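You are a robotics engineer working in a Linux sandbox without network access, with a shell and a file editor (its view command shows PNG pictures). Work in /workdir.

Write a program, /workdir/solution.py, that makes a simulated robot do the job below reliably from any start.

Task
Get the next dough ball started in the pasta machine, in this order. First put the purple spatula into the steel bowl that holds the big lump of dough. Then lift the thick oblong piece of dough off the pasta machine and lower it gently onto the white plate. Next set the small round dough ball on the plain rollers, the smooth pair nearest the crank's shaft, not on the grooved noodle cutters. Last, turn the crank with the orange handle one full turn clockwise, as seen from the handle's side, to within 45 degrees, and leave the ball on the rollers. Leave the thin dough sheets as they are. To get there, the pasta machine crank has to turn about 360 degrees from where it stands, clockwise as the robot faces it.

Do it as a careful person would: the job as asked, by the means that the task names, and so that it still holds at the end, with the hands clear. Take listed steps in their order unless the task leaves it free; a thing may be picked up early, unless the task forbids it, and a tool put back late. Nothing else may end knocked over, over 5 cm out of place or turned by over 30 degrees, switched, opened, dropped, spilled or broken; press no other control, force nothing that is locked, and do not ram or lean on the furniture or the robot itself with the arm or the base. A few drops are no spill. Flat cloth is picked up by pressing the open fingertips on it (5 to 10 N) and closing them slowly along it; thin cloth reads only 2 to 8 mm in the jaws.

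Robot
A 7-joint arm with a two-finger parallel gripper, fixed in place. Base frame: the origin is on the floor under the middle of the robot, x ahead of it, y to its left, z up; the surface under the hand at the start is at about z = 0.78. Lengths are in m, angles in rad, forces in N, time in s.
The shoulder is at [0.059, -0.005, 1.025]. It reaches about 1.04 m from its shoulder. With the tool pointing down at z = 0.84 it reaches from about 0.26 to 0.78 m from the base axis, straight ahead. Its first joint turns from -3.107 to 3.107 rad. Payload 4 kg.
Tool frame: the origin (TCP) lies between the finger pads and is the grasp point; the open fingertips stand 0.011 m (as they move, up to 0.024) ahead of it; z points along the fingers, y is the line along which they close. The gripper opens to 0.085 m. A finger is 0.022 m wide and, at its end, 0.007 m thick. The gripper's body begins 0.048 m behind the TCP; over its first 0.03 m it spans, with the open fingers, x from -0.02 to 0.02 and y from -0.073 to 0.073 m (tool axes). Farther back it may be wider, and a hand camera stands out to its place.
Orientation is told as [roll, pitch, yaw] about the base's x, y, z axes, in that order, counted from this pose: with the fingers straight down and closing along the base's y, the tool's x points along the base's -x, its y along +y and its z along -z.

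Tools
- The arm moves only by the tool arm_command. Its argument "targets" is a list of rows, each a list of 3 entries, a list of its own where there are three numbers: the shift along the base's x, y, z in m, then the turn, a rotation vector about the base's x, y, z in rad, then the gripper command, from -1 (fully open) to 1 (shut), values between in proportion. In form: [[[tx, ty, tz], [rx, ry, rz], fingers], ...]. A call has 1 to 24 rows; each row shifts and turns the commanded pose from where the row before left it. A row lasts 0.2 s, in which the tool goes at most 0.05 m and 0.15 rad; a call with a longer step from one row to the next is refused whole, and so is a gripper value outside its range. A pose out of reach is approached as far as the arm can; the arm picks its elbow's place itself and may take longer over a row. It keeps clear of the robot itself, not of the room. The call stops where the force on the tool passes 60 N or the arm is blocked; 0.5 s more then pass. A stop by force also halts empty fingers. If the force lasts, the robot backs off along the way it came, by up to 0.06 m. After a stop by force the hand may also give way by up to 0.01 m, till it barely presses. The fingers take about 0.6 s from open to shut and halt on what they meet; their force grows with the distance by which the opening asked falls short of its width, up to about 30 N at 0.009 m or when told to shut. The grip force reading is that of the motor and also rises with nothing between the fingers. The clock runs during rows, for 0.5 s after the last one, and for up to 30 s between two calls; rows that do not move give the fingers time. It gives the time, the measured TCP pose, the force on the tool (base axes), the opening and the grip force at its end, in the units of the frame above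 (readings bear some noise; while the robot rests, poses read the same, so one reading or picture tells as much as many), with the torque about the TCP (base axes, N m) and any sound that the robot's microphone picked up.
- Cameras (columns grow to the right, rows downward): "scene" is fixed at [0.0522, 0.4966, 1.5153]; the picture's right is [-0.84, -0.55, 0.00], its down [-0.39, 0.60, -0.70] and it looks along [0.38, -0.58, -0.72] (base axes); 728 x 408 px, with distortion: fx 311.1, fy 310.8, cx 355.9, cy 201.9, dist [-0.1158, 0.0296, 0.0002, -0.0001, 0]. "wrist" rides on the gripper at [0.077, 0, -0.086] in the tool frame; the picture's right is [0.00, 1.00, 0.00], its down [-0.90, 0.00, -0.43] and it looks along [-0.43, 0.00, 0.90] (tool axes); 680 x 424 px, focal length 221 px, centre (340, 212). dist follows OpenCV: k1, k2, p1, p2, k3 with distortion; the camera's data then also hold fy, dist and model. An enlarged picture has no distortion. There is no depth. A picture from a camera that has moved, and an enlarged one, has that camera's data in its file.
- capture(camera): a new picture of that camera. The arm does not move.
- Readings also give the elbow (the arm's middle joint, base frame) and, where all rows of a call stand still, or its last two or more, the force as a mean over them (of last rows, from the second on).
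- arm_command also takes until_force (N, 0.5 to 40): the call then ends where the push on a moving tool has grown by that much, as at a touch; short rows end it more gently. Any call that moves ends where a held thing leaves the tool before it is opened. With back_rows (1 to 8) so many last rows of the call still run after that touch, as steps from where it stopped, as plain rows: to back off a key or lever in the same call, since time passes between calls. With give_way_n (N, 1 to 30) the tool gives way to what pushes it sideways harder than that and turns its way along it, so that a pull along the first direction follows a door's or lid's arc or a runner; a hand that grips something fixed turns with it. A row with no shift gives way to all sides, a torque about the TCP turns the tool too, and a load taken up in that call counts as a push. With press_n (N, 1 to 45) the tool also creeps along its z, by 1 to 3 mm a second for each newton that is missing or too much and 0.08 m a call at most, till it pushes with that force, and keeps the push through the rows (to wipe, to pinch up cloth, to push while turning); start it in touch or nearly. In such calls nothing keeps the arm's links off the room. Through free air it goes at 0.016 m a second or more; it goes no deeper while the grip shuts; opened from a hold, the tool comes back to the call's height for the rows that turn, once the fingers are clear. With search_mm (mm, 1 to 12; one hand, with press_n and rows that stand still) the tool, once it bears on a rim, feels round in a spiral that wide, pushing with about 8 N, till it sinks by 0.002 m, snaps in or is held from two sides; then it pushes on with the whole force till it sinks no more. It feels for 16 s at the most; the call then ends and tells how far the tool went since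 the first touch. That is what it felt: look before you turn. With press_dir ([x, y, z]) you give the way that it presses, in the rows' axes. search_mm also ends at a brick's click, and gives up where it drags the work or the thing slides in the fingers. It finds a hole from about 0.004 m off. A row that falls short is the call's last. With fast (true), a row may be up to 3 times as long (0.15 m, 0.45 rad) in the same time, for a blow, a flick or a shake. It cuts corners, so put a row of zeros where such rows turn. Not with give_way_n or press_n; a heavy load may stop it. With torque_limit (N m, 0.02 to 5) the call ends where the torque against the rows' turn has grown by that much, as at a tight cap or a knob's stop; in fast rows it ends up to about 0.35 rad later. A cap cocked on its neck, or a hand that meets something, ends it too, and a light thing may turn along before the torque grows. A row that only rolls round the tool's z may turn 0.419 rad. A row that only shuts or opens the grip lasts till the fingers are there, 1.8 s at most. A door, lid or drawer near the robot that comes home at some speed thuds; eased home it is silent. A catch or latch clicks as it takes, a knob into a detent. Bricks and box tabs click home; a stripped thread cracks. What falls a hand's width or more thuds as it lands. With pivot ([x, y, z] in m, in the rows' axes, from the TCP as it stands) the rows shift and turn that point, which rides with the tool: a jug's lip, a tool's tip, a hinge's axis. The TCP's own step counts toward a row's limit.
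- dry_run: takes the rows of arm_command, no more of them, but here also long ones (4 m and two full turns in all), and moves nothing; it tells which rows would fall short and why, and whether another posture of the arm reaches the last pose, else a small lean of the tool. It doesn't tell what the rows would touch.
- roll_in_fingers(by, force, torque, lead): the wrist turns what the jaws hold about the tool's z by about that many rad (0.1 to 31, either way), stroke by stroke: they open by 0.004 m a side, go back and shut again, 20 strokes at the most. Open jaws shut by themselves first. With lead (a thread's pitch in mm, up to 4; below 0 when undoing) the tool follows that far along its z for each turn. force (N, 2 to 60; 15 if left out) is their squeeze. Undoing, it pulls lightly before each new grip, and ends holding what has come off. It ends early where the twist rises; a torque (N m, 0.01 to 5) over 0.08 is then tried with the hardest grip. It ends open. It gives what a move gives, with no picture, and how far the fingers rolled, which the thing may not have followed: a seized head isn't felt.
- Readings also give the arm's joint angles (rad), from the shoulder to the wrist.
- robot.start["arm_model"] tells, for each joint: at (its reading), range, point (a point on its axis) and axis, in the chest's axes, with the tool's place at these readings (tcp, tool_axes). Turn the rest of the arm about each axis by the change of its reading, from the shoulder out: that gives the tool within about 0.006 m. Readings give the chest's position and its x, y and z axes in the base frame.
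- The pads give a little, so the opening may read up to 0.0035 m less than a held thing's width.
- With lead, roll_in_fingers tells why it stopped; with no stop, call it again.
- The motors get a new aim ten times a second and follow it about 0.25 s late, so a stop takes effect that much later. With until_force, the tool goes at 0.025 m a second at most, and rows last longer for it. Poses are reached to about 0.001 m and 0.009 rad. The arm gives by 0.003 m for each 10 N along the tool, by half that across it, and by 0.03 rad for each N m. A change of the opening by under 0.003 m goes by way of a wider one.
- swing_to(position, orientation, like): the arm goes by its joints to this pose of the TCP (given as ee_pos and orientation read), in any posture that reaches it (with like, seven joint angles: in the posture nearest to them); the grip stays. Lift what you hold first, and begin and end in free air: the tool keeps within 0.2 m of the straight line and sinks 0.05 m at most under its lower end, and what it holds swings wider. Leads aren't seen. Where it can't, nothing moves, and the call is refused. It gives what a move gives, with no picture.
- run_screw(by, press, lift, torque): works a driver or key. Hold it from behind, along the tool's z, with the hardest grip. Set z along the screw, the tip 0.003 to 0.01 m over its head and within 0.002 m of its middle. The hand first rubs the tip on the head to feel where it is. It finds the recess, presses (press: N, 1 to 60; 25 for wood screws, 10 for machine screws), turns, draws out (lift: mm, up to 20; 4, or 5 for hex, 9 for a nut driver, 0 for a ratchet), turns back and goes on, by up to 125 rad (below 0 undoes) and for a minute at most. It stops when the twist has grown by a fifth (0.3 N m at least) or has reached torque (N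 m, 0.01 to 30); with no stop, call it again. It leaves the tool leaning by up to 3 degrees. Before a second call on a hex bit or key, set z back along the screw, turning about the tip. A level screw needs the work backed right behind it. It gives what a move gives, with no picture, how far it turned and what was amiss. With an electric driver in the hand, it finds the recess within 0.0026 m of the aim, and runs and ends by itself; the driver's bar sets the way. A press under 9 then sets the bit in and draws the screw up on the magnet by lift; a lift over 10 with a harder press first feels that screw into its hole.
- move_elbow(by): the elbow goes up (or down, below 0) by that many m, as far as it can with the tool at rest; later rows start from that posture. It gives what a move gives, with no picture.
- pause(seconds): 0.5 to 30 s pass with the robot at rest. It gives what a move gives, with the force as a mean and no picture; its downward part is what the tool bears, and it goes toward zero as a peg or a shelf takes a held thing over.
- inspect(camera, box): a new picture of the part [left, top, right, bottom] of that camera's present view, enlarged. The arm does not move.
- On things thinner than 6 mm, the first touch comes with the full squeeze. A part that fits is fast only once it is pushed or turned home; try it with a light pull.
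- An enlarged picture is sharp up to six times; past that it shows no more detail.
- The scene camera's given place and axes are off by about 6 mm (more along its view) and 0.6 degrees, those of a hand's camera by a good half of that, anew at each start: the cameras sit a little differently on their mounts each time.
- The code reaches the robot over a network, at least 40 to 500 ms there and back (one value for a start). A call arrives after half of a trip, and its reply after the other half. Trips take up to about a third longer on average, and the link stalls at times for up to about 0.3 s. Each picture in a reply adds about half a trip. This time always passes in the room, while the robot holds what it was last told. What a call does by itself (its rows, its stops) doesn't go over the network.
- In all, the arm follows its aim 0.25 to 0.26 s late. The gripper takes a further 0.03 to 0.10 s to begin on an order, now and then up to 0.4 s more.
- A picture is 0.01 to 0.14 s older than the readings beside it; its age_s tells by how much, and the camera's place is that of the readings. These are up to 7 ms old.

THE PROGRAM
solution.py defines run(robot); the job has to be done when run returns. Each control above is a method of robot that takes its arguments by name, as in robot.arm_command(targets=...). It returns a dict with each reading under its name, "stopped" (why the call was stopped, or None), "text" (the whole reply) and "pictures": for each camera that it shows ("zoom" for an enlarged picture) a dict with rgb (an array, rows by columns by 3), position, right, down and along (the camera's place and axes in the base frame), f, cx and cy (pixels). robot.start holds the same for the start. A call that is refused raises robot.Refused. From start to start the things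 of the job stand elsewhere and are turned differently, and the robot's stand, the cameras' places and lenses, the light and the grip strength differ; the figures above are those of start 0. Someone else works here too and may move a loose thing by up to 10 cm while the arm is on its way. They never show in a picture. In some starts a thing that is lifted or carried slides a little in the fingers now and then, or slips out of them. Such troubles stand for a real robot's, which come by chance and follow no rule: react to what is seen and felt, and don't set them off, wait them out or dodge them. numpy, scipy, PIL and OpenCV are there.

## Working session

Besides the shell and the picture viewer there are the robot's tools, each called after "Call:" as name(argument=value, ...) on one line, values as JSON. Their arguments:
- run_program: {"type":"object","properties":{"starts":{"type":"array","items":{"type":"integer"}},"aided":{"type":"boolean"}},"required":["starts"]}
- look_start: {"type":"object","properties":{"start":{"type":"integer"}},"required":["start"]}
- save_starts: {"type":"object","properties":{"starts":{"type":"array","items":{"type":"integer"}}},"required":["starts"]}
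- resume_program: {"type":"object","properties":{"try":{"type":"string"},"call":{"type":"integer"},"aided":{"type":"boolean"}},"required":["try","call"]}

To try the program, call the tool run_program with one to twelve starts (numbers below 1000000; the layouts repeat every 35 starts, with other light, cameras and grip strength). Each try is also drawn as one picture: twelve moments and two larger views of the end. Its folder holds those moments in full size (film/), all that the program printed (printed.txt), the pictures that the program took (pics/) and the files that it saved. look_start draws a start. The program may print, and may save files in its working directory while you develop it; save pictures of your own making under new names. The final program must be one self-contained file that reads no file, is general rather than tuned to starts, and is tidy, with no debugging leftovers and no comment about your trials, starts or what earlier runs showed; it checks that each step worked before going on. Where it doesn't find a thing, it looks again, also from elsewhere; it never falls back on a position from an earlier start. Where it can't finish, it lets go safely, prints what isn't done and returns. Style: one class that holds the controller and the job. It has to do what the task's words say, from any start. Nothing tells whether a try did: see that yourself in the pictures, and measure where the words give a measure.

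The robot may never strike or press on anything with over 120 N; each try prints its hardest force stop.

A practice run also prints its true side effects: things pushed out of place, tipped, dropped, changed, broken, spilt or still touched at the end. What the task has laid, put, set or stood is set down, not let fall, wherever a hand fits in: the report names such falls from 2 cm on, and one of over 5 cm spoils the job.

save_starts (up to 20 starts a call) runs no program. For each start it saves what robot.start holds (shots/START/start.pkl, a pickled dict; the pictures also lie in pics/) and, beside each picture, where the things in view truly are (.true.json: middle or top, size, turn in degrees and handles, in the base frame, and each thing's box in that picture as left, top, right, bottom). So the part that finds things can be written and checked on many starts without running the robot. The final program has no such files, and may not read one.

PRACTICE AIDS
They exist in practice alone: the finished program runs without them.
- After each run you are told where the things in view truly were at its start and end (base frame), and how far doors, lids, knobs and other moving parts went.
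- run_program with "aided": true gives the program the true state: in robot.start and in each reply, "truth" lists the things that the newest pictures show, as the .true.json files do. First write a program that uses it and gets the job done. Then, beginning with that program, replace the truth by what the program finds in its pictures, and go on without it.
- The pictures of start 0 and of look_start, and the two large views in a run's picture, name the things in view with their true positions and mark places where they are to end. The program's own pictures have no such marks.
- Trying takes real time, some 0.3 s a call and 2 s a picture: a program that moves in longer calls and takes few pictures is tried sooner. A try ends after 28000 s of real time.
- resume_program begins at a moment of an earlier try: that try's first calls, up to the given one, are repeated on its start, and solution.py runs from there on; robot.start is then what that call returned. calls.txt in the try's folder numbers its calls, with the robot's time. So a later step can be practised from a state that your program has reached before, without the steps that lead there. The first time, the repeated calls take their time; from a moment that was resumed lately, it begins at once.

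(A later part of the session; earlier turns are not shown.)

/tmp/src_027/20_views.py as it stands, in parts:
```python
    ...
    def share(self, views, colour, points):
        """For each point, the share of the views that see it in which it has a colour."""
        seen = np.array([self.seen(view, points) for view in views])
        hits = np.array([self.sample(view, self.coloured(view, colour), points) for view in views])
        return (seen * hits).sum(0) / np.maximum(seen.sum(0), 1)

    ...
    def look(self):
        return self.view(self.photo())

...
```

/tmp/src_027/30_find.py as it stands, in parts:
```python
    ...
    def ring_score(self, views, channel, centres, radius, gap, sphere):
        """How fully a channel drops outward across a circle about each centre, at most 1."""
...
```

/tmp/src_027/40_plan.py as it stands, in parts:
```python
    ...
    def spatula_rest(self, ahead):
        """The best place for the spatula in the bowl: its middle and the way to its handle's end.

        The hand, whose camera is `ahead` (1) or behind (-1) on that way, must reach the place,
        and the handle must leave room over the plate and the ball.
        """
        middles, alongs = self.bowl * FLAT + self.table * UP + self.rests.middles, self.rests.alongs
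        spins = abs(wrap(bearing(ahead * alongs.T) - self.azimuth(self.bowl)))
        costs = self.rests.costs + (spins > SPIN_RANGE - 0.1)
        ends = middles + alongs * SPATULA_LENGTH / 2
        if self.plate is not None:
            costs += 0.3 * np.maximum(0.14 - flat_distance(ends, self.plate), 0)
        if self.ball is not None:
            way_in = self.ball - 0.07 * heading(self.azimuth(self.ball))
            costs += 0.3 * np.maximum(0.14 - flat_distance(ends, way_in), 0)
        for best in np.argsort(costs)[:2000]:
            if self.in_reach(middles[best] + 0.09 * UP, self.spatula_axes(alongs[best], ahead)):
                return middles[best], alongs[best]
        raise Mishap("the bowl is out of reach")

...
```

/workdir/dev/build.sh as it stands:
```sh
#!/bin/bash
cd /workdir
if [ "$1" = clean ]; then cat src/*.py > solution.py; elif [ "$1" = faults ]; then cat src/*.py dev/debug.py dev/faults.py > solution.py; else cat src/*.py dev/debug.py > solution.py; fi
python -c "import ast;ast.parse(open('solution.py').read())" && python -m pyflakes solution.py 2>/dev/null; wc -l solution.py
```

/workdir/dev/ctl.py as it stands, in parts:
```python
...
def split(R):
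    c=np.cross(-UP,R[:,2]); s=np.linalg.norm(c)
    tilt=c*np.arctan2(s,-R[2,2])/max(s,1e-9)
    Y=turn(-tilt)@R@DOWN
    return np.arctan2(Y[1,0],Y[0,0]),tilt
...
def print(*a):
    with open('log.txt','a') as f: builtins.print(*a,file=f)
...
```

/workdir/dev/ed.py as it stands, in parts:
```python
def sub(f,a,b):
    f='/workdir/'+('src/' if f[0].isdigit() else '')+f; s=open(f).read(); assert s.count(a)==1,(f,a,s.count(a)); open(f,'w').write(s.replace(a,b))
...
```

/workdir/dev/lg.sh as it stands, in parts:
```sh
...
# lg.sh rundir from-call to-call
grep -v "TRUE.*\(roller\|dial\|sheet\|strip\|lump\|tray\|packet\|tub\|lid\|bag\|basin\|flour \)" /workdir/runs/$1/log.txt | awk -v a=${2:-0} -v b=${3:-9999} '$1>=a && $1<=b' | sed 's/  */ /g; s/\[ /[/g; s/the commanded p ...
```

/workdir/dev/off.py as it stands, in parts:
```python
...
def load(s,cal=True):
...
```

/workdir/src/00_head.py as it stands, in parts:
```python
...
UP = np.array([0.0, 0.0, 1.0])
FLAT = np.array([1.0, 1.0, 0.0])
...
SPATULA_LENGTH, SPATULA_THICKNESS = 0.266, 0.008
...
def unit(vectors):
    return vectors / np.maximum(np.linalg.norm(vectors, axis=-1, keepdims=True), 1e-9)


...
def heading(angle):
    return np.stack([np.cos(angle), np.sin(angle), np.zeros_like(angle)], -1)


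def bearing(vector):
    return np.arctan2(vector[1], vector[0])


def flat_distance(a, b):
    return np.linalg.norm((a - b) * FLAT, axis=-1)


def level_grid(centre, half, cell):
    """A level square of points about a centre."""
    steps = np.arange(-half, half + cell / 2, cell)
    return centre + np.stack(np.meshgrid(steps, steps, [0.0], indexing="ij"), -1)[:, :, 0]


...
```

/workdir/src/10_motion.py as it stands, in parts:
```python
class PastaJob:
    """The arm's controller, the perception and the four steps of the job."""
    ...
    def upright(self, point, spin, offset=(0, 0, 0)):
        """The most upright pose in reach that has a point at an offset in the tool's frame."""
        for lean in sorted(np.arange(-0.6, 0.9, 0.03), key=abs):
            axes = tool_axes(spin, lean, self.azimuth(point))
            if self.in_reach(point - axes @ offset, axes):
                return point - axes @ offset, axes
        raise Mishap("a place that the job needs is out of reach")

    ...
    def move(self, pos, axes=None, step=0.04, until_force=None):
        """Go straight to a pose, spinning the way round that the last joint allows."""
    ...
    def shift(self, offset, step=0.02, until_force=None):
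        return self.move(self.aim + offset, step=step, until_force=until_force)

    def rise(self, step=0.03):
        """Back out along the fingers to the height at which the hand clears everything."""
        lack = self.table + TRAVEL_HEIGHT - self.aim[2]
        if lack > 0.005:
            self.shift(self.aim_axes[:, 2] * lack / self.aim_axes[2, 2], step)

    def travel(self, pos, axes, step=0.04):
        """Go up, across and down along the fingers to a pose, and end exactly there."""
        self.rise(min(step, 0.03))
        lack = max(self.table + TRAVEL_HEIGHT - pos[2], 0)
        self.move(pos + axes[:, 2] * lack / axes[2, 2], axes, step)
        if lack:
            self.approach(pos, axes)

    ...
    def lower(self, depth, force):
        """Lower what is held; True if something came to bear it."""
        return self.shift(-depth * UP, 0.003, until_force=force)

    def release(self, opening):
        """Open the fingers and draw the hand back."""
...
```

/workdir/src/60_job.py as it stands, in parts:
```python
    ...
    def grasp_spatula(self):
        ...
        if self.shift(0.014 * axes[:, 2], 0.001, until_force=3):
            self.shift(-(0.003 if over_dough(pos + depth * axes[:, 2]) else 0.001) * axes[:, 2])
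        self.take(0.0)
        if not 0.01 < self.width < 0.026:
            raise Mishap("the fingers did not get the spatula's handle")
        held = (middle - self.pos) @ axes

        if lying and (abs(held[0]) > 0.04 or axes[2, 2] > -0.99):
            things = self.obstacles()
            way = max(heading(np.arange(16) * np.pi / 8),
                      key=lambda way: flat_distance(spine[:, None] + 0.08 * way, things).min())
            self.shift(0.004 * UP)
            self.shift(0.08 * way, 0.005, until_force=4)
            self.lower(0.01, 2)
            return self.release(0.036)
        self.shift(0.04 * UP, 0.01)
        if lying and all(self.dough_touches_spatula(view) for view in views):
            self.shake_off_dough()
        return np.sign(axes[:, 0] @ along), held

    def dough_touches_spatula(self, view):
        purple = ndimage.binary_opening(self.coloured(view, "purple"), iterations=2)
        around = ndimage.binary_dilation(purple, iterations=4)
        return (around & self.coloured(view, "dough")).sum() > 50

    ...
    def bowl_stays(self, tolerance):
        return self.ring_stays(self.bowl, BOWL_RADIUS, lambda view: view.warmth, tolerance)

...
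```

```bash
cd /workdir && python - <<'E'
import glob,json,numpy as np
seen={}
for f in sorted(glob.glob('shots/*/pics/*.true.json')):
    d=json.load(open(f)); d=d if isinstance(d,list) else d.get('things',d)
    s=f.split('/')[1]
    for t in d:
        if t['name'] in('dough lump','floury dough bowl','purple spatula'): seen.setdefault(int(s),{})[t['name']]=t
for s,v in sorted(seen.items())[:22]:
    b=v.get('floury dough bowl'); l=v.get('dough lump')
    print(s, b and (b['centre'],round(float(np.hypot(b['centre'][0]-.059,b['centre'][1])),3)), l and (l['centre'][2],l.get('size')))
E
grep -n "def bowl_stays" -A32 src/60_job.py; cat dev/ed.py
```

```text
0 ([0.646, 0.18, 0.827], 0.614) None
1 ([0.455, -0.322, 0.827], 0.51) (0.827, None)
2 ([0.628, 0.122, 0.827], 0.582) None
3 ([0.629, 0.109, 0.827], 0.58) (0.827, None)
4 ([0.758, 0.166, 0.827], 0.718) None
5 ([0.608, 0.208, 0.827], 0.587) (0.827, None)
6 ([0.649, 0.142, 0.827], 0.607) None
7 ([0.608, 0.208, 0.827], 0.587) None
8 ([0.572, 0.136, 0.827], 0.531) None
9 ([0.732, 0.158, 0.827], 0.691) None
10 ([0.608, 0.158, 0.827], 0.571) (0.827, None)
11 ([0.625, 0.08, 0.827], 0.572) (0.827, None)
12 ([0.666, 0.1, 0.827], 0.615) None
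13 ([0.615, 0.096, 0.827], 0.564) (0.827, None)
14 ([0.622, 0.118, 0.827], 0.575) (0.827, None)
15 ([0.653, 0.148, 0.827], 0.612) (0.827, None)
16 ([0.692, 0.109, 0.827], 0.642) None
17 ([0.653, 0.132, 0.827], 0.608) None
18 ([0.665, 0.103, 0.827], 0.615) None
19 ([0.636, 0.057, 0.827], 0.58) None
35 ([0.646, 0.18, 0.827], 0.614) (0.827, None)
43 ([0.572, 0.136, 0.827], 0.531) (0.827, None)
67:    def bowl_stays(self, tolerance):
68-        return self.ring_stays(self.bowl, BOWL_RADIUS, lambda view: view.warmth, tolerance)
69-
70-    def move_spatula(self):
71-        views = self.locate_bowl()
72-        self.rests = self.rests or self.spatula_rests(self.lump_heights(views))
73-        hold = self.grasp_spatula() or self.grasp_spatula()
74-        if hold is None:
75-            raise Mishap("there is no room to grip the spatula")
76-        ahead, held = hold
77-        for _ in range(3):
78-            rest, slope = self.spatula_rest(ahead)
79-            axes = self.spatula_axes(slope, ahead)
80-            pos = rest - axes @ held
81-            self.travel(pos + 0.09 * UP, axes, 0.03)
82-            if self.bowl_stays(0.012):
83-                self.move(pos + 0.045 * UP, step=0.015)
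84-                if self.lower(0.07, 2.5) and self.bowl_stays(0.02):
85-                    break
86-            self.locate_bowl()
87-        else:
88-            raise Mishap("the bowl does not stay in its place")
89-        if self.pos[2] > pos[2] + 0.015:
90-            self.lower(self.pos[2] - pos[2] - 0.005, 5)
91-        if self.pos[2] > pos[2] + 0.03:
92-            self.rests = None
93-            raise Mishap("the spatula finds no rest in the bowl")
94-        self.spatula = rest, slope
95-        self.release(0.032)
96-
97-    def spatula_in_bowl(self):
98-        """Whether, seen from above, most of the spatula lies within the bowl's rim."""
99-        views = self.look_at(self.bowl, 0.26, 0.26)
def sub(f,a,b):
    f='/workdir/'+('src/' if f[0].isdigit() else '')+f; s=open(f).read(); assert s.count(a)==1,(f,a,s.count(a)); open(f,'w').write(s.replace(a,b))
def block(f,start,end,new):
    f='/workdir/'+('src/' if f[0].isdigit() else '')+f; s=open(f).read(); a=s.index(start); b=s.index(end,a+1) if end else len(s); open(f,'w').write(s[:a]+new+s[b:])
```

```bash
cd /workdir && cp -r src /tmp/src_029 && python - <<'E'
import sys; sys.path.insert(0,'dev')
from ed import *
sub('60_job.py','''    def move_spatula(self):
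''','''    def glide_to_bowl(self, rest, spin, held):
        """Carry the spatula over its place, coming in level and just above the bowl's rim."""
        pos, axes = self.upright(rest * FLAT + (max(rest[2], self.bowl[2]) + 0.03) * UP, spin, held)
        pos += abs(axes[2, 0]) * SPATULA_LENGTH / 2 * UP
        self.rise()
        way = (pos - self.aim) * FLAT
        self.move(pos - unit(way) * min(np.linalg.norm(way), 0.2), axes, 0.03)
        self.move(pos, axes, 0.03)

    def move_spatula(self):
''')
sub('60_job.py','''            self.travel(pos + 0.09 * UP, axes, 0.03)
            if self.bowl_stays(0.012):
                self.move(pos + 0.045 * UP, step=0.015)
                if self.lower(0.07, 2.5) and self.bowl_stays(0.02):
                    break
''','''            self.glide_to_bowl(rest, bearing(ahead * slope), held)
            if self.bowl_stays(0.012):
                self.move(pos + 0.03 * UP, axes, 0.005)
                if self.lower(0.055, 2.5) and self.bowl_stays(0.02):
                    break
''')
sub('40_plan.py','middles[best] + 0.09 * UP','middles[best] + 0.09 * UP')
E
cat > dev/faults.py <<'E'

FAULTS={}
PastaJob.move_piece=lambda self:None
PastaJob.piece_on_plate=lambda self:setattr(self,'freed_at',np.zeros(3)) or True
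PastaJob.move_ball=lambda self:None
PastaJob.ball_on_rollers=lambda self:True
PastaJob.turn_crank=lambda self:None
PastaJob.crank_turned=lambda self:True
_rs2=PastaJob.ring_stays
def _rs3(self, centre, radius, channel, tolerance):
    v=self.look(); out=[]
    for d in ((0,0),(0.03,0),(-0.03,0),(0,0.03),(0,-0.03)):
        c=centre+(d[0],d[1],0)
        centres = level_grid(c, 0.12, 0.005).reshape(-1, 3)
        scores = self.ring_score([v], channel, centres, radius, 0.005, False)
        p=scores[flat_distance(centres, c) < tolerance].max(); out.append('%.2f/%.2f'%(p,scores.max()))
    print('ring',*out)
    return _rs2(self, centre, radius, channel, tolerance)
PastaJob.ring_stays=_rs3
E
dev/build.sh faults
```

```text
1401 solution.py
```

Call:
run_program(starts=[20,4,9,1,22,15,8,24], aided=true)

```text
start 20: the program ran to its end; ended at 100 s after 59 calls; force stops 0; side effects: none; picture: runs/036_start20/film.png
truly, at the start (base frame, m): purple spatula middle [0.606, -0.21, 0.784], turned 77.0 degrees; floury dough bowl middle [0.705, 0.17, 0.827], turned -179.0 degrees; flattened dough piece middle [0.532, -0.447, 0.901]; side plate middle [0.33, -0.06, 0.79], turned -90.0 degrees; dough ball middle [0.864, 0.007, 0.795]; pasta machine rollers top [0.566, -0.434, 0.893], turned -93.0 degrees; pasta machine crank middle [0.503, -0.395, 0.871], turned to -0.0 degrees (shut 0.0, open 360.0); plain roller middle [0.566, -0.448, 0.88], turned to -0.0 degrees (shut 0.0, open 360.0); left wide noodle roller middle [0.563, -0.499, 0.887], turned to 0.0 degrees (shut 0.0, open 360.0); right wide noodle roller middle [0.562, -0.516, 0.887], turned to 0.0 degrees (shut 0.0, open 360.0); left fine noodle roller middle [0.561, -0.535, 0.887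], turned to 0.0 degrees (shut 0.0, open 360.0); right fine noodle roller middle [0.56, -0.552, 0.887], turned to 0.0 degrees (shut 0.0, open 360.0); thickness dial middle [0.668, -0.436, 0.88], turned to 45.0 degrees (shut 0.0, open 270.0)
truly, at the end (base frame, m): purple spatula middle [0.658, 0.204, 0.869], turned 98.0 degrees; floury dough bowl middle [0.705, 0.17, 0.827], turned -178.0 degrees; flattened dough piece middle [0.532, -0.447, 0.901]; side plate middle [0.33, -0.06, 0.79], turned -90.0 degrees; dough ball middle [0.864, 0.007, 0.795]; pasta machine crank middle [0.503, -0.395, 0.871], turned to -0.0 degrees (shut 0.0, open 360.0); dough sheet middle [0.676, -0.185, 0.782]; thickness dial middle [0.668, -0.436, 0.88], turned to 45.0 degrees (shut 0.0, open 270.0); dough sheet middle [0.74, -0.185, 0.782]; right wide noodle roller middle [0.562, -0.516, 0.887], turned to 0.0 degrees (shut 0.0, open 360.0); left fine noodle roller middle [0.561, -0.535, 0.887], turned to 0.0 degrees (shut 0.0, open 360.0); dough sheet middle [0.804, -0.176, 0.782]; right fine noodle roller middle [0.56, -0.552, 0.887], turned to 0.0 degrees (shut 0.0, open 360.0)
truly, parts that move: pasta machine crank turns from 0 (shut) to 360 (open) degrees: -0 at the start, -0 to -0 on the way, -0 at the end; plain roller turns from 0 (shut) to 360 (open) degrees: -0 at the start, -0 to -0 on the way, -0 at the end; left wide noodle roller turns from 0 (shut) to 360 (open) degrees: 0 at the start, 0 to 0 on the way, 0 at the end; right wide noodle roller turns from 0 (shut) to 360 (open) degrees: 0 at the start, 0 to 0 on the way, 0 at the end; left fine noodle roller turns from 0 (shut) to 360 (open) degrees: 0 at the start, 0 to 0 on the way, 0 at the end; right fine noodle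 roller turns from 0 (shut) to 360 (open) degrees: 0 at the start, 0 to 0 on the way, 0 at the end; thickness dial turns from 0 (shut) to 270 (open) degrees: 45 at the start, 45 to 45 on the way, 45 at the end
ring 0.50/0.50 -0.01/0.50 0.13/0.50 0.28/0.50 0.40/0.50
ring 0.42/0.42 0.21/0.42 0.23/0.42 0.26/0.42 0.37/0.42
The job is done.

start 4: the program ran to its end; ended at 111 s after 61 calls; force stops 0; side effects: none; picture: runs/036_start4/film.png
truly, at the start (base frame, m): purple spatula middle [0.603, -0.146, 0.784], turned -113.0 degrees; floury dough bowl middle [0.758, 0.166, 0.827], turned -176.0 degrees; flattened dough piece middle [0.582, -0.447, 0.901]; side plate middle [0.337, -0.077, 0.79], turned -6.0 degrees; dough ball middle [0.914, 0.007, 0.795]; pasta machine rollers top [0.616, -0.434, 0.893], turned -93.0 degrees; pasta machine crank middle [0.553, -0.395, 0.871], turned to -0.0 degrees (shut 0.0, open 360.0)
truly, at the end (base frame, m): purple spatula middle [0.724, 0.207, 0.868], turned 78.0 degrees; floury dough bowl middle [0.758, 0.166, 0.827], turned -176.0 degrees; flattened dough piece middle [0.582, -0.447, 0.901]; side plate middle [0.337, -0.077, 0.79], turned -6.0 degrees; dough ball middle [0.914, 0.007, 0.795]; pasta machine rollers top [0.616, -0.434, 0.893], turned -93.0 degrees; pasta machine crank middle [0.553, -0.395, 0.871], turned to -0.0 degrees (shut 0.0, open 360.0); dough lump middle [0.774, 0.159, 0.827]; dough sheet middle [0.726, -0.185, 0.782]; dough sheet middle [0.79, -0.186, 0.782]
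truly, parts that move: pasta machine crank turns from 0 (shut) to 360 (open) degrees: -0 at the start, -0 to -0 on the way, -0 at the end; plain roller turns from 0 (shut) to 360 (open) degrees: -0 at the start, -0 to -0 on the way, -0 at the end; thickness dial turns from 0 (shut) to 270 (open) degrees: 45 at the start, 45 to 45 on the way, 45 at the end; right wide noodle roller turns from 0 (shut) to 360 (open) degrees: 0 at the start, 0 to 0 on the way, 0 at the end; right fine noodle roller turns from 0 (shut) to 360 (open) degrees: 0 at the start, 0 to 0 on the way, 0 at the end; left wide noodle roller turns from 0 (shut) to 360 (open) degrees: 0 at the start, 0 to 0 on the way, 0 at the end; left fine noodle roller turns from 0 (shut) to 360 (open) degrees: 0 at the start, 0 to 0 on the way, 0 at the end
ring 0.49/0.49 0.03/0.49 0.17/0.49 0.36/0.49 0.40/0.49
ring 0.36/0.36 0.26/0.36 0.12/0.36 0.32/0.36 0.33/0.36
The job is done.

start 9: the program ran to its end; ended at 99 s after 59 calls; force stops 0; side effects: none; picture: runs/036_start9/film.png
truly, at the start (base frame, m): purple spatula middle [0.531, -0.138, 0.784], turned -168.0 degrees; floury dough bowl middle [0.732, 0.158, 0.827], turned -161.0 degrees; flattened dough piece middle [0.582, -0.397, 0.901]; side plate middle [0.395, 0.092, 0.79], turned -81.0 degrees; dough ball middle [0.914, 0.057, 0.795]; pasta machine rollers top [0.616, -0.384, 0.893], turned -93.0 degrees; pasta machine crank middle [0.553, -0.345, 0.871], turned to -0.0 degrees (shut 0.0, open 360.0); plain roller middle [0.616, -0.398, 0.88], turned to -0.0 degrees (shut 0.0, open 360.0); left wide noodle roller middle [0.613, -0.45, 0.887], turned to 0.0 degrees (shut 0.0, open 360.0); right wide noodle roller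 middle [0.612, -0.467, 0.887], turned to 0.0 degrees (shut 0.0, open 360.0); dough sheet middle [0.726, -0.135, 0.782]; thickness dial middle [0.718, -0.386, 0.88], turned to 45.0 degrees (shut 0.0, open 270.0); left fine noodle roller middle [0.611, -0.485, 0.887], turned to 0.0 degrees (shut 0.0, open 360.0)
truly, at the end (base frame, m): purple spatula middle [0.664, 0.164, 0.869], turned 124.0 degrees; floury dough bowl middle [0.732, 0.158, 0.827], turned -161.0 degrees; flattened dough piece middle [0.582, -0.397, 0.901]; side plate middle [0.395, 0.092, 0.79], turned -81.0 degrees; dough ball middle [0.914, 0.057, 0.795]; pasta machine rollers top [0.616, -0.384, 0.893], turned -93.0 degrees; pasta machine crank middle [0.553, -0.345, 0.871], turned to -0.0 degrees (shut 0.0, open 360.0); dough sheet middle [0.726, -0.135, 0.782]; plain roller middle [0.616, -0.398, 0.88], turned to -0.0 degrees (shut 0.0, open 360.0); dough lump middle [0.749, 0.156, 0.827]; dough sheet middle [0.79, -0.136, 0.782]; thickness dial middle [0.718, -0.386, 0.88], turned to 45.0 degrees (shut 0.0, open 270.0)
truly, parts that move: pasta machine crank turns from 0 (shut) to 360 (open) degrees: -0 at the start, -0 to -0 on the way, -0 at the end; plain roller turns from 0 (shut) to 360 (open) degrees: -0 at the start, -0 to -0 on the way, -0 at the end; left wide noodle roller turns from 0 (shut) to 360 (open) degrees: 0 at the start, 0 to 0 on the way, 0 at the end; right wide noodle roller turns from 0 (shut) to 360 (open) degrees: 0 at the start, 0 to 0 on the way, 0 at the end; thickness dial turns from 0 (shut) to 270 (open) degrees: 45 at the start, 45 to 45 on the way, 45 at the end; left fine noodle roller turns from 0 (shut) to 360 (open) degrees: 0 at the start, 0 to 0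 on the way, 0 at the end; right fine noodle roller turns from 0 (shut) to 360 (open) degrees: 0 at the start, 0 to 0 on the way, 0 at the end
ring 0.52/0.52 0.26/0.52 0.29/0.52 0.19/0.52 0.36/0.52
ring 0.41/0.41 0.36/0.41 0.27/0.41 0.12/0.41 0.33/0.41
The job is done.

start 1: the program ran to its end; ended at 99 s after 61 calls; force stops 0; side effects: none; picture: runs/036_start1/film.png
truly, at the start (base frame, m): purple spatula middle [0.193, -0.389, 0.784], turned 132.0 degrees; floury dough bowl middle [0.455, -0.322, 0.827], turned -137.0 degrees; flattened dough piece middle [0.06, -0.692, 0.901]; side plate middle [0.221, -0.185, 0.79], turned -45.0 degrees; dough ball middle [0.616, -0.606, 0.795]; pasta machine rollers top [0.094, -0.707, 0.893], turned -138.0 degrees; pasta machine crank middle [0.077, -0.635, 0.871], turned to -0.0 degrees (shut 0.0, open 360.0); dough lump middle [0.472, -0.317, 0.827]
truly, at the end (base frame, m): purple spatula middle [0.516, -0.354, 0.87], turned 21.0 degrees; floury dough bowl middle [0.455, -0.322, 0.827], turned -137.0 degrees; flattened dough piece middle [0.06, -0.692, 0.901]; side plate middle [0.221, -0.185, 0.79], turned -45.0 degrees; dough ball middle [0.616, -0.606, 0.795]; pasta machine rollers top [0.094, -0.707, 0.893], turned -138.0 degrees; pasta machine crank middle [0.077, -0.635, 0.871], turned to -0.0 degrees (shut 0.0, open 360.0); dough lump middle [0.472, -0.316, 0.827]; dough sheet middle [0.347, -0.608, 0.782]; dough sheet middle [0.392, -0.654, 0.782]; plain roller middle [0.083, -0.717, 0.88], turned to -0.0 degrees (shut 0.0, open 360.0)
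truly, parts that move: pasta machine crank turns from 0 (shut) to 360 (open) degrees: -0 at the start, -0 to -0 on the way, -0 at the end; plain roller turns from 0 (shut) to 360 (open) degrees: -0 at the start, -0 to -0 on the way, -0 at the end; right wide noodle roller turns from 0 (shut) to 360 (open) degrees: 0 at the start, 0 to 0 on the way, 0 at the end; left fine noodle roller turns from 0 (shut) to 360 (open) degrees: 0 at the start, 0 to 0 on the way, 0 at the end; right fine noodle roller turns from 0 (shut) to 360 (open) degrees: 0 at the start, 0 to 0 on the way, 0 at the end; thickness dial turns from 0 (shut) to 270 (open) degrees: 45 at the start, 45 to 45 on the way, 45 at the end; left wide noodle roller turns from 0 (shut) to 360 (open) degrees: 0 at the start, 0 to 0 on the way, 0 at the end
ring 0.54/0.54 0.37/0.54 0.34/0.54 0.06/0.54 0.17/0.54
ring 0.46/0.46 0.44/0.46 0.39/0.46 0.17/0.46 0.22/0.46
The job is done.

start 22: the program ran to its end; ended at 172 s after 88 calls; force stops 0; side effects: none; picture: runs/036_start22/film.png
truly, at the start (base frame, m): purple spatula middle [0.602, -0.027, 0.784], turned -4.0 degrees; floury dough bowl middle [0.608, 0.158, 0.827], turned -90.0 degrees; flattened dough piece middle [0.532, -0.447, 0.901]; side plate middle [0.318, -0.168, 0.79], turned 168.0 degrees; dough ball middle [0.864, 0.007, 0.795]; pasta machine rollers top [0.566, -0.434, 0.893], turned -93.0 degrees; pasta machine crank middle [0.503, -0.395, 0.871], turned to -0.0 degrees (shut 0.0, open 360.0); dough lump middle [0.616, 0.174, 0.827]
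truly, at the end (base frame, m): purple spatula middle [0.677, 0.142, 0.867], turned 33.0 degrees; floury dough bowl middle [0.608, 0.158, 0.827], turned -90.0 degrees; flattened dough piece middle [0.532, -0.447, 0.901]; side plate middle [0.318, -0.168, 0.79], turned 168.0 degrees; dough ball middle [0.864, 0.007, 0.795]; pasta machine crank middle [0.503, -0.395, 0.871], turned to -0.0 degrees (shut 0.0, open 360.0); dough lump middle [0.616, 0.175, 0.827]; dough sheet middle [0.665, -0.182, 0.785]; dough sheet middle [0.74, -0.186, 0.782]
truly, parts that move: pasta machine crank turns from 0 (shut) to 360 (open) degrees: -0 at the start, -0 to -0 on the way, -0 at the end; plain roller turns from 0 (shut) to 360 (open) degrees: -0 at the start, -0 to -0 on the way, -0 at the end; thickness dial turns from 0 (shut) to 270 (open) degrees: 45 at the start, 45 to 45 on the way, 45 at the end; left wide noodle roller turns from 0 (shut) to 360 (open) degrees: 0 at the start, 0 to 0 on the way, 0 at the end; right wide noodle roller turns from 0 (shut) to 360 (open) degrees: 0 at the start, 0 to 0 on the way, 0 at the end; left fine noodle roller turns from 0 (shut) to 360 (open) degrees: 0 at the start, 0 to 0 on the way, 0 at the end; right fine noodle roller turns from 0 (shut) to 360 (open) degrees: 0 at the start, 0 to 0 on the way, 0 at the end
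ring 0.52/0.52 0.19/0.52 0.12/0.52 0.04/0.52 0.27/0.52
ring 0.52/0.52 0.33/0.52 0.28/0.52 0.05/0.52 0.33/0.52
The job is done.

start 15: the program ran to its end; ended at 93 s after 58 calls; force stops 0; side effects: none; picture: runs/036_start15/film.png
truly, at the start (base frame, m): purple spatula middle [0.42, -0.119, 0.784], turned -19.0 degrees; floury dough bowl middle [0.653, 0.148, 0.827], turned 82.0 degrees; flattened dough piece middle [0.532, -0.447, 0.901]; side plate middle [0.355, 0.118, 0.79], turned -173.0 degrees; dough ball middle [0.864, 0.007, 0.795]; pasta machine rollers top [0.566, -0.434, 0.893], turned -93.0 degrees; pasta machine crank middle [0.503, -0.395, 0.871], turned to -0.0 degrees (shut 0.0, open 360.0); dough lump middle [0.644, 0.133, 0.827]
truly, at the end (base frame, m): purple spatula middle [0.709, 0.179, 0.867], turned -21.0 degrees; floury dough bowl middle [0.653, 0.148, 0.827], turned 82.0 degrees; flattened dough piece middle [0.532, -0.447, 0.901]; side plate middle [0.355, 0.118, 0.79], turned -173.0 degrees; dough ball middle [0.864, 0.007, 0.795]; pasta machine rollers top [0.566, -0.434, 0.893], turned -93.0 degrees; pasta machine crank middle [0.503, -0.395, 0.871], turned to -0.0 degrees (shut 0.0, open 360.0); dough sheet middle [0.676, -0.185, 0.782]; dough lump middle [0.644, 0.133, 0.827]; dough sheet middle [0.74, -0.186, 0.782]; plain roller middle [0.566, -0.448, 0.88], turned to -0.0 degrees (shut 0.0, open 360.0); thickness dial middle [0.668, -0.436, 0.88], turned to 45.0 degrees (shut 0.0, open 270.0); dough sheet middle [0.804, -0.176, 0.782]
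truly, parts that move: pasta machine crank turns from 0 (shut) to 360 (open) degrees: -0 at the start, -0 to -0 on the way, -0 at the end; plain roller turns from 0 (shut) to 360 (open) degrees: -0 at the start, -0 to -0 on the way, -0 at the end; thickness dial turns from 0 (shut) to 270 (open) degrees: 45 at the start, 45 to 45 on the way, 45 at the end; right wide noodle roller turns from 0 (shut) to 360 (open) degrees: 0 at the start, 0 to 0 on the way, 0 at the end; left fine noodle roller turns from 0 (shut) to 360 (open) degrees: 0 at the start, 0 to 0 on the way, 0 at the end; right fine noodle roller turns from 0 (shut) to 360 (open) degrees: 0 at the start, 0 to 0 on the way, 0 at the end; left wide noodle roller turns from 0 (shut) to 360 (open) degrees: 0 at the start, 0 to 0 on the way, 0 at the end
ring 0.51/0.51 0.17/0.51 0.29/0.51 0.23/0.51 0.20/0.51
Starting over: the fingers are empty.
The job is done.

start 8: the program ran to its end; ended at 124 s after 64 calls; force stops 0; side effects: none; picture: runs/036_start8/film.png
truly, at the start (base frame, m): purple spatula middle [0.591, -0.178, 0.785], turned 11.0 degrees; floury dough bowl middle [0.572, 0.136, 0.827], turned 162.0 degrees; flattened dough piece middle [0.582, -0.447, 0.901]; side plate middle [0.324, -0.153, 0.79], turned 90.0 degrees; dough ball middle [0.914, 0.007, 0.795]; pasta machine rollers top [0.616, -0.434, 0.893], turned -93.0 degrees; pasta machine crank middle [0.553, -0.395, 0.871], turned to -0.0 degrees (shut 0.0, open 360.0)
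truly, at the end (base frame, m): purple spatula middle [0.531, 0.081, 0.869], turned -79.0 degrees; floury dough bowl middle [0.572, 0.136, 0.827], turned 162.0 degrees; flattened dough piece middle [0.582, -0.447, 0.901]; side plate middle [0.324, -0.153, 0.79], turned 90.0 degrees; dough ball middle [0.914, 0.007, 0.795]; pasta machine rollers top [0.616, -0.434, 0.893], turned -93.0 degrees; pasta machine crank middle [0.553, -0.395, 0.871], turned to -0.0 degrees (shut 0.0, open 360.0); dough lump middle [0.585, 0.124, 0.827]; dough sheet middle [0.726, -0.185, 0.782]; dough sheet middle [0.79, -0.186, 0.782]
truly, parts that move: pasta machine crank turns from 0 (shut) to 360 (open) degrees: -0 at the start, -0 to -0 on the way, -0 at the end; plain roller turns from 0 (shut) to 360 (open) degrees: -0 at the start, -0 to -0 on the way, -0 at the end; left wide noodle roller turns from 0 (shut) to 360 (open) degrees: 0 at the start, 0 to 0 on the way, 0 at the end; right wide noodle roller turns from 0 (shut) to 360 (open) degrees: 0 at the start, 0 to 0 on the way, 0 at the end; left fine noodle roller turns from 0 (shut) to 360 (open) degrees: 0 at the start, 0 to 0 on the way, 0 at the end; right fine noodle roller turns from 0 (shut) to 360 (open) degrees: 0 at the start, 0 to 0 on the way, 0 at the end; thickness dial turns from 0 (shut) to 270 (open) degrees: 45 at the start, 45 to 45 on the way, 45 at the end
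ring 0.49/0.49 0.19/0.49 0.21/0.49 0.21/0.49 0.14/0.49
ring 0.49/0.49 0.39/0.49 0.27/0.49 0.27/0.49 0.26/0.49
The job is done.

start 24: the program ran to its end; ended at 127 s after 62 calls; force stops 0; side effects: none; picture: runs/036_start24/film.png
truly, at the start (base frame, m): purple spatula middle [0.576, 0.376, 0.786], turned -28.0 degrees; floury dough bowl middle [0.353, 0.578, 0.827], turned -45.0 degrees; flattened dough piece middle [0.727, 0.096, 0.901]; side plate middle [0.263, 0.304, 0.79], turned 58.0 degrees; dough ball middle [0.641, 0.651, 0.795]; pasta machine rollers top [0.742, 0.13, 0.893], turned -48.0 degrees; pasta machine crank middle [0.671, 0.112, 0.871], turned to -0.0 degrees (shut 0.0, open 360.0)
truly, at the end (base frame, m): purple spatula middle [0.413, 0.615, 0.868], turned 78.0 degrees; floury dough bowl middle [0.353, 0.578, 0.827], turned -45.0 degrees; flattened dough piece middle [0.727, 0.096, 0.901]; side plate middle [0.263, 0.304, 0.79], turned 58.0 degrees; dough ball middle [0.641, 0.651, 0.795]; pasta machine rollers top [0.742, 0.13, 0.893], turned -48.0 degrees; pasta machine crank middle [0.671, 0.112, 0.871], turned to -0.0 degrees (shut 0.0, open 360.0); dough lump middle [0.347, 0.594, 0.827]; dough sheet middle [0.644, 0.382, 0.782]
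truly, parts that move: pasta machine crank turns from 0 (shut) to 360 (open) degrees: -0 at the start, -0 to -0 on the way, -0 at the end; plain roller turns from 0 (shut) to 360 (open) degrees: -0 at the start, -0 to -0 on the way, -0 at the end; thickness dial turns from 0 (shut) to 270 (open) degrees: 45 at the start, 45 to 45 on the way, 45 at the end; right wide noodle roller turns from 0 (shut) to 360 (open) degrees: 0 at the start, 0 to 0 on the way, 0 at the end; right fine noodle roller turns from 0 (shut) to 360 (open) degrees: 0 at the start, 0 to 0 on the way, 0 at the end; left wide noodle roller turns from 0 (shut) to 360 (open) degrees: 0 at the start, 0 to 0 on the way, 0 at the end; left fine noodle roller turns from 0 (shut) to 360 (open) degrees: 0 at the start, 0 to 0 on the way, 0 at the end
ring 0.53/0.53 0.27/0.53 0.10/0.53 0.11/0.53 0.20/0.53
ring 0.52/0.52 0.46/0.52 0.12/0.52 0.11/0.52 0.29/0.52
The job is done.
```

```bash
cd /workdir && for r in 15 22; do echo "== $r"; sed -n '/> grasp_spatula/,$p' runs/036_start$r/log.txt | grep -v "TRUE pasta\|TRUE side\|TRUE flat\|find_" | sed 's/  */ /g; s/\[ /[/g; s/the commanded pose is now the measured one//' | cut -c1-140 | head -70; done; for r in 20 4 9 1 8 24; do echo "== $r"; sed -n '/= take/,/= release/p' runs/036_start$r/log.txt | grep "TRUE pur\|TRUE flo\|CALL" | sed 's/  */ /g; s/\[ /[/g; s/TRUE purple spatula//' | cut -c1-80 | tr '\n' ';'; echo; done
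```

```text
== 15
 28 45.8 > grasp_spatula
 28 45.8 > locate_spatula
 32 53.7 = locate_spatula (view view) 
 32 53.7 = roomiest ([0.427 -0.1208 0.8024] <(3, 3)>) [-0.33 0. ]
 38 67.2 CALL arm_command 3 [0.4268 -0.1209 0.8029] F [-0.2, -0.4, 0.3] w 0.0367 ommanded pose now lies on the row's line, as far along as t
 41 70.3 HOLD 0.0201 20.7
 41 70.3 = take None (([0.427 , -0.1208, 0.8043]), 0.0201, 20.7, [-0.11, 0.562, 0.29, 2.049, -0.286, 0.562, 0.269])
 42 71.9 HOLD 0.0201 20.8
 42 71.9 TRUE purple spatula [0.42, -0.119, 0.824] -19.0 0 
 42 71.9 = grasp_spatula (1.0000 [-0.007 0. 0.0207]) 
 42 71.9 = spatula_rest ([0.7054 0.1783 0.8706] [0.9731 -0.1936 0.1247]) 
 43 73.7 HOLD 0.0201 20.6
 43 73.7 TRUE purple spatula [0.42, -0.117, 0.949] -19.0 0 
 44 76.0 HOLD 0.0195 21.1
 44 76.0 TRUE purple spatula [0.568, 0.037, 0.898] -11.0 3 
 45 78.2 HOLD 0.0195 20.7
 45 78.2 TRUE purple spatula [0.705, 0.179, 0.897] -11.0 8 
 47 78.2 = ring_stays True 
 48 80.0 HOLD 0.0195 21.3
 48 80.0 TRUE purple spatula [0.706, 0.179, 0.894] -11.0 15 
 49 82.6 CALL arm_command 2.5 [0.7093 0.1787 0.8997] F [0.9, 0.1, 0.8] w 0.0003 ommanded pose now lies on the row's line, as far along as th
 49 82.6 HOLD 0.0003 15.0
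 49 82.6 TRUE purple spatula [0.709, 0.187, 0.869] -17.0 13 
 49 82.6 ! move_spatula Mishap('the fingers are empty') 
 49 82.6 > recover
 50 83.8 TRUE purple spatula [0.709, 0.179, 0.867] -21.0 28 
 52 86.6 = release None (([0.702 , 0.1796, 0.9681]), 0.0297, 0.1, [0.403, 0.866, 0.3, 0.789, -0.183, 1.398, -0.393])
 53 88.0 > spatula_in_bowl
 57 91.1 = spatula_in_bowl True 
 57 91.1 > move_piece
 57 91.1 > piece_on_plate
 57 91.1 = piece_on_plate True 
 57 91.1 > move_ball
 57 91.1 > ball_on_rollers
 57 91.1 = ball_on_rollers True 
 57 91.1 > turn_crank
 57 91.1 > crank_turned
 57 91.1 = crank_turned True 
 57 91.1 > ball_on_rollers
 57 91.1 = ball_on_rollers True 
 57 91.1 > ball_on_rollers
 57 91.1 = ball_on_rollers True 
== 22
 28 54.7 > grasp_spatula
 28 54.7 > locate_spatula
 32 63.4 = locate_spatula (view view) 
 32 63.4 = roomiest ([0.6927 -0.032 0.8027] <(3, 3)>) [-0.06 0. ]
 39 80.2 CALL arm_command 3 [0.692 -0.0307 0.8029] F [-0.7, 0.7, 1.0] w 0.0366 ommanded pose now lies on the row's line, as far along as the
 42 84.0 HOLD 0.0193 20.7
 42 84.0 = take None (([0.6927, -0.0311, 0.8042]), 0.0193, 20.7, [0.103, 1.005, 0.367, 1.054, -0.346, 1.136, 0.192])
 43 85.0 HOLD 0.0193 21.0
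 43 85.0 TRUE purple spatula [0.602, -0.026, 0.787] -3.0 0 
 44 89.4 HOLD 0.0193 20.9
 44 89.4 TRUE purple spatula [0.632, -0.099, 0.787] -3.0 0 
 45 90.7 CALL arm_command 2 [0.7237 -0.1041 0.8071] F [0.1, -0.2, 0.1] w 0.0193 ommanded pose now lies on the row's line, as far along as th
 45 90.7 HOLD 0.0193 20.4
 48 96.0 = release None (([0.7219, -0.1051, 0.9695]), 0.0363, 0.0, [-0.087, 1.016, 0.354, 0.463, -0.305, 1.686, 0.187])
 48 96.0 > grasp_spatula
 48 96.0 > locate_spatula
 56 103.4 = locate_spatula (view view) 
 56 103.4 = roomiest ([0.6394 -0.0996 0.8027] <(3, 3)>) [-0.05 0. ]
 63 119.3 CALL arm_command 3 [0.64 -0.0997 0.8034] F [-0.6, -0.2, 2.0] w 0.0363 ommanded pose now lies on the row's line, as far along as th
 66 123.0 HOLD 0.0197 20.9
 66 123.0 = take None (([0.6394, -0.1006, 0.8046]), 0.0197, 20.9, [0.0, 0.902, 0.346, 1.286, -0.325, 1.004, 0.346])
 67 124.8 HOLD 0.0202 20.3
 67 124.8 TRUE purple spatula [0.633, -0.1, 0.825] -3.0 7 
 68 130.6 HOLD 0.0196 20.6
 68 130.6 TRUE purple spatula [0.632, -0.1, 0.835] -3.0 7 
 69 136.4 HOLD 0.0196 20.5
 69 136.4 TRUE purple spatula [0.633, -0.099, 0.844] -3.0 7 
 70 142.2 HOLD 0.0196 20.8
 70 142.2 TRUE purple spatula [0.633, -0.101, 0.855] -3.0 7 
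 71 148.0 HOLD 0.0196 21.0
 71 148.0 = grasp_spatula (1.0000 [-0.007 -0.001 0.0207]) 
 71 148.0 = spatula_rest ([0.6742 0.1414 0.8704] [0.8149 0.5445 0.1987]) 
 72 149.5 HOLD 0.0196 21.1
 72 149.5 TRUE purple spatula [0.631, -0.1, 0.945] -3.0 12 
 73 151.6 HOLD 0.0196 21.0
 73 151.6 TRUE purple spatula [0.641, -0.058, 0.897] 33.0 12 
 74 154.0 HOLD 0.02 20.8
 74 154.0 TRUE purple spatula [0.674, 0.14, 0.897] 34.0 9 
 76 154.0 = ring_stays True 
 77 157.1 HOLD 0.02 20.8
 78 159.5 CALL arm_command 2.5 [0.6772 0.1417 0.9056] F [0.0, -0.9, 0.1] w 0.02 ommanded pose now lies on the row's line, as far along as th
 78 159.5 HOLD 0.02 21.2
 78 159.5 TRUE purple spatula [0.676, 0.14, 0.88] 33.0 21 
 80 159.5 = ring_stays True 
 81 162.7 TRUE purple spatula [0.677, 0.142, 0.867] 33.0 26 
 83 165.6 = release None (([0.666 , 0.1342, 0.9701]), 0.032, 0.0, [0.269, 0.667, 0.182, 1.171, -0.222, 1.14, 0.525])
 83 165.6 > spatula_in_bowl
 87 169.5 = spatula_in_bowl True 
 87 169.5 > move_piece
 87 169.5 > piece_on_plate
 87 169.5 = piece_on_plate True 
 87 169.5 > move_ball
 87 169.5 > ball_on_rollers
 87 169.5 = ball_on_rollers True 
 87 169.5 > turn_crank
 87 169.5 > crank_turned
 87 169.5 = crank_turned True 
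 87 169.5 > ball_on_rollers
 87 169.5 = ball_on_rollers True 
 87 169.5 > ball_on_rollers
 87 169.5 = ball_on_rollers True 
== 20
 42 74.5  [0.607, -0.211, 0.823] 77.0 0 ; 43 76.2  [0.609, -0.212, 0.95] 77.0 0 ; 44 78.5  [0.637, 0.007, 0.9] 101.0 2 ; 45 80.5  [0.659, 0.206, 0.9] 101.0 3 ; 49 85.7 CALL arm_command 2.5 [0.6575 0.2114 0.9007] F [-0.9, -0.2, 1.4] w 0.019; 49 85.7  [0.659, 0.205, 0.877] 101.0 10 ; 52 88.0  [0.658, 0.204, 0.869] 98.0 18 ;
== 4
 43 78.8  [0.603, -0.146, 0.822] -113.0 0 ; 44 80.6  [0.604, -0.145, 0.948] -113.0 0 ; 45 86.8  [0.658, -0.001, 0.92] 97.0 4 ; 46 88.1  [0.661, 0.019, 0.916] 79.0 5 ; 47 90.2  [0.726, 0.208, 0.914] 79.0 5 ; 50 93.0  [0.728, 0.207, 0.91] 79.0 16 ; 51 96.4 CALL arm_command 2.5 [0.7264 0.2089 0.8995] F [0.0, 0.2, 1.0] w 0.0194 ; 51 96.4  [0.726, 0.206, 0.877] 79.0 15 ; 54 98.8  [0.724, 0.207, 0.868] 78.0 38 ;
== 9
 42 73.7  [0.53, -0.137, 0.824] -168.0 0 ; 43 76.0  [0.529, -0.137, 0.95] -168.0 0 ; 44 78.9  [0.586, -0.015, 0.903] 124.0 1 ; 45 81.6  [0.665, 0.166, 0.903] 124.0 1 ; 49 86.7 CALL arm_command 2.5 [0.6633 0.1691 0.893 ] F [-0.6, 0.1, 0.8] w 0.0196; 49 86.7  [0.666, 0.166, 0.872] 124.0 7 ; 52 88.8  [0.664, 0.164, 0.869] 124.0 30 ;
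== 1
 44 73.9  [0.193, -0.389, 0.825] 133.0 0 ; 45 75.6  [0.193, -0.389, 0.95] 133.0 0 ; 46 79.7  [0.317, -0.372, 0.904] 22.0 0 ; 47 81.7  [0.516, -0.35, 0.901] 22.0 0 ; 51 86.5 CALL arm_command 2.5 [0.5204 -0.3487 0.8959] F [0.2, -1.3, 0.4] w 0.019; 51 86.5  [0.516, -0.351, 0.875] 22.0 7 ; 54 88.6  [0.516, -0.354, 0.87] 21.0 23 ;
== 8
 43 73.4  [0.59, -0.176, 0.825] 11.0 1 ; 44 79.1  [0.591, -0.176, 0.834] 11.0 1 ; 45 84.8  [0.591, -0.175, 0.843] 11.0 1 ; 46 90.4  [0.591, -0.178, 0.853] 11.0 1 ; 47 96.1  [0.59, -0.178, 0.863] 11.0 1 ; 48 97.4  [0.59, -0.177, 0.951] 11.0 1 ; 49 100.9  [0.582, -0.111, 0.903] -79.0 1 ; 50 103.0  [0.532, 0.084, 0.902] -79.0 1 ; 54 108.8 CALL arm_command 2.5 [0.5326 0.0801 0.8906] F [-0.8, -0.3, 0.5] w 0.01; 54 108.8  [0.532, 0.083, 0.87] -79.0 12 ;
== 24
 41 78.9  [0.575, 0.374, 0.826] -28.0 1 ; 42 84.5  [0.575, 0.376, 0.834] -28.0 1 ; 43 90.2  [0.575, 0.375, 0.844] -28.0 1 ; 44 95.9  [0.576, 0.374, 0.854] -28.0 1 ; 45 101.6  [0.577, 0.375, 0.864] -28.0 1 ; 46 102.9  [0.576, 0.375, 0.948] -28.0 1 ; 47 107.2  [0.526, 0.449, 0.919] 79.0 8 ; 48 109.3  [0.413, 0.612, 0.919] 79.0 8 ; 51 112.3  [0.413, 0.612, 0.903] 79.0 13 ; 52 115.7 CALL arm_command 2.5 [0.4122 0.616 0.8919] F [-0.2, 1.1, 0.1] w 0.0197; 52 115.7  [0.412, 0.614, 0.871] 79.0 13 ; 55 118.2  [0.412, 0.614, 0.868] 79.0 17 ;
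```

```bash
cd /workdir && python - <<'E'
import sys; sys.path.insert(0,'dev')
from ed import *
sub('60_job.py','''(max(rest[2], self.bowl[2]) + 0.03) * UP, spin, held)
        pos += abs(axes[2, 0]) * SPATULA_LENGTH / 2 * UP
''','''(max(rest[2], self.bowl[2]) + 0.04) * UP, spin, held)
        pos += max(abs(axes[2, 0]) * SPATULA_LENGTH / 2 - 0.015, 0) * UP
''')
sub('60_job.py','''            things = self.obstacles()
            way = max(heading(np.arange(16) * np.pi / 8),
                      key=lambda way: flat_distance(spine[:, None] + 0.08 * way, things).min())
            self.shift(0.004 * UP)
            self.shift(0.08 * way, 0.005, until_force=4)
            self.lower(0.01, 2)
            return self.release(0.036)
''','''            return self.drag_clear(spine[:, None] + pads, views)
''')
sub('60_job.py','''    def dough_touches_spatula(self, view):
''','''    def drag_clear(self, footprint, views):
        """Slide the spatula to where the hand has room, keeping off the thin sheets, and let go."""
        obstacles = self.obstacles()

        def room(offset):
            nearest = flat_distance(footprint[..., None, :] + offset, obstacles).min()
            return nearest - 0.5 * self.share(views, "dough", footprint + offset).mean()

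        offset = max(0.08 * heading(np.arange(16) * np.pi / 8), key=room)
        self.shift(0.004 * UP)
        self.shift(offset, 0.005, until_force=4)
        self.lower(0.01, 2)
        self.release(0.036)

    def dough_touches_spatula(self, view):
''')
import glob
for f in sorted(glob.glob('runs/0*/log.txt')):
    L=[l for l in open(f) if '> grasp_spatula' in l or '> move_spatula' in l]
    s=''.join('g' if 'grasp' in l else 'M' for l in L)
    if 'gg' in s: print(f,s)
E
sed -i '/^_rs2=/,$d' dev/faults.py; cat dev/faults.py; dev/build.sh faults; awk 'length>100' src/*.py
```

```text
runs/036_start22/log.txt Mgg

FAULTS={}
PastaJob.move_piece=lambda self:None
PastaJob.piece_on_plate=lambda self:setattr(self,'freed_at',np.zeros(3)) or True
PastaJob.move_ball=lambda self:None
PastaJob.ball_on_rollers=lambda self:True
PastaJob.turn_crank=lambda self:None
PastaJob.crank_turned=lambda self:True
1398 solution.py
```

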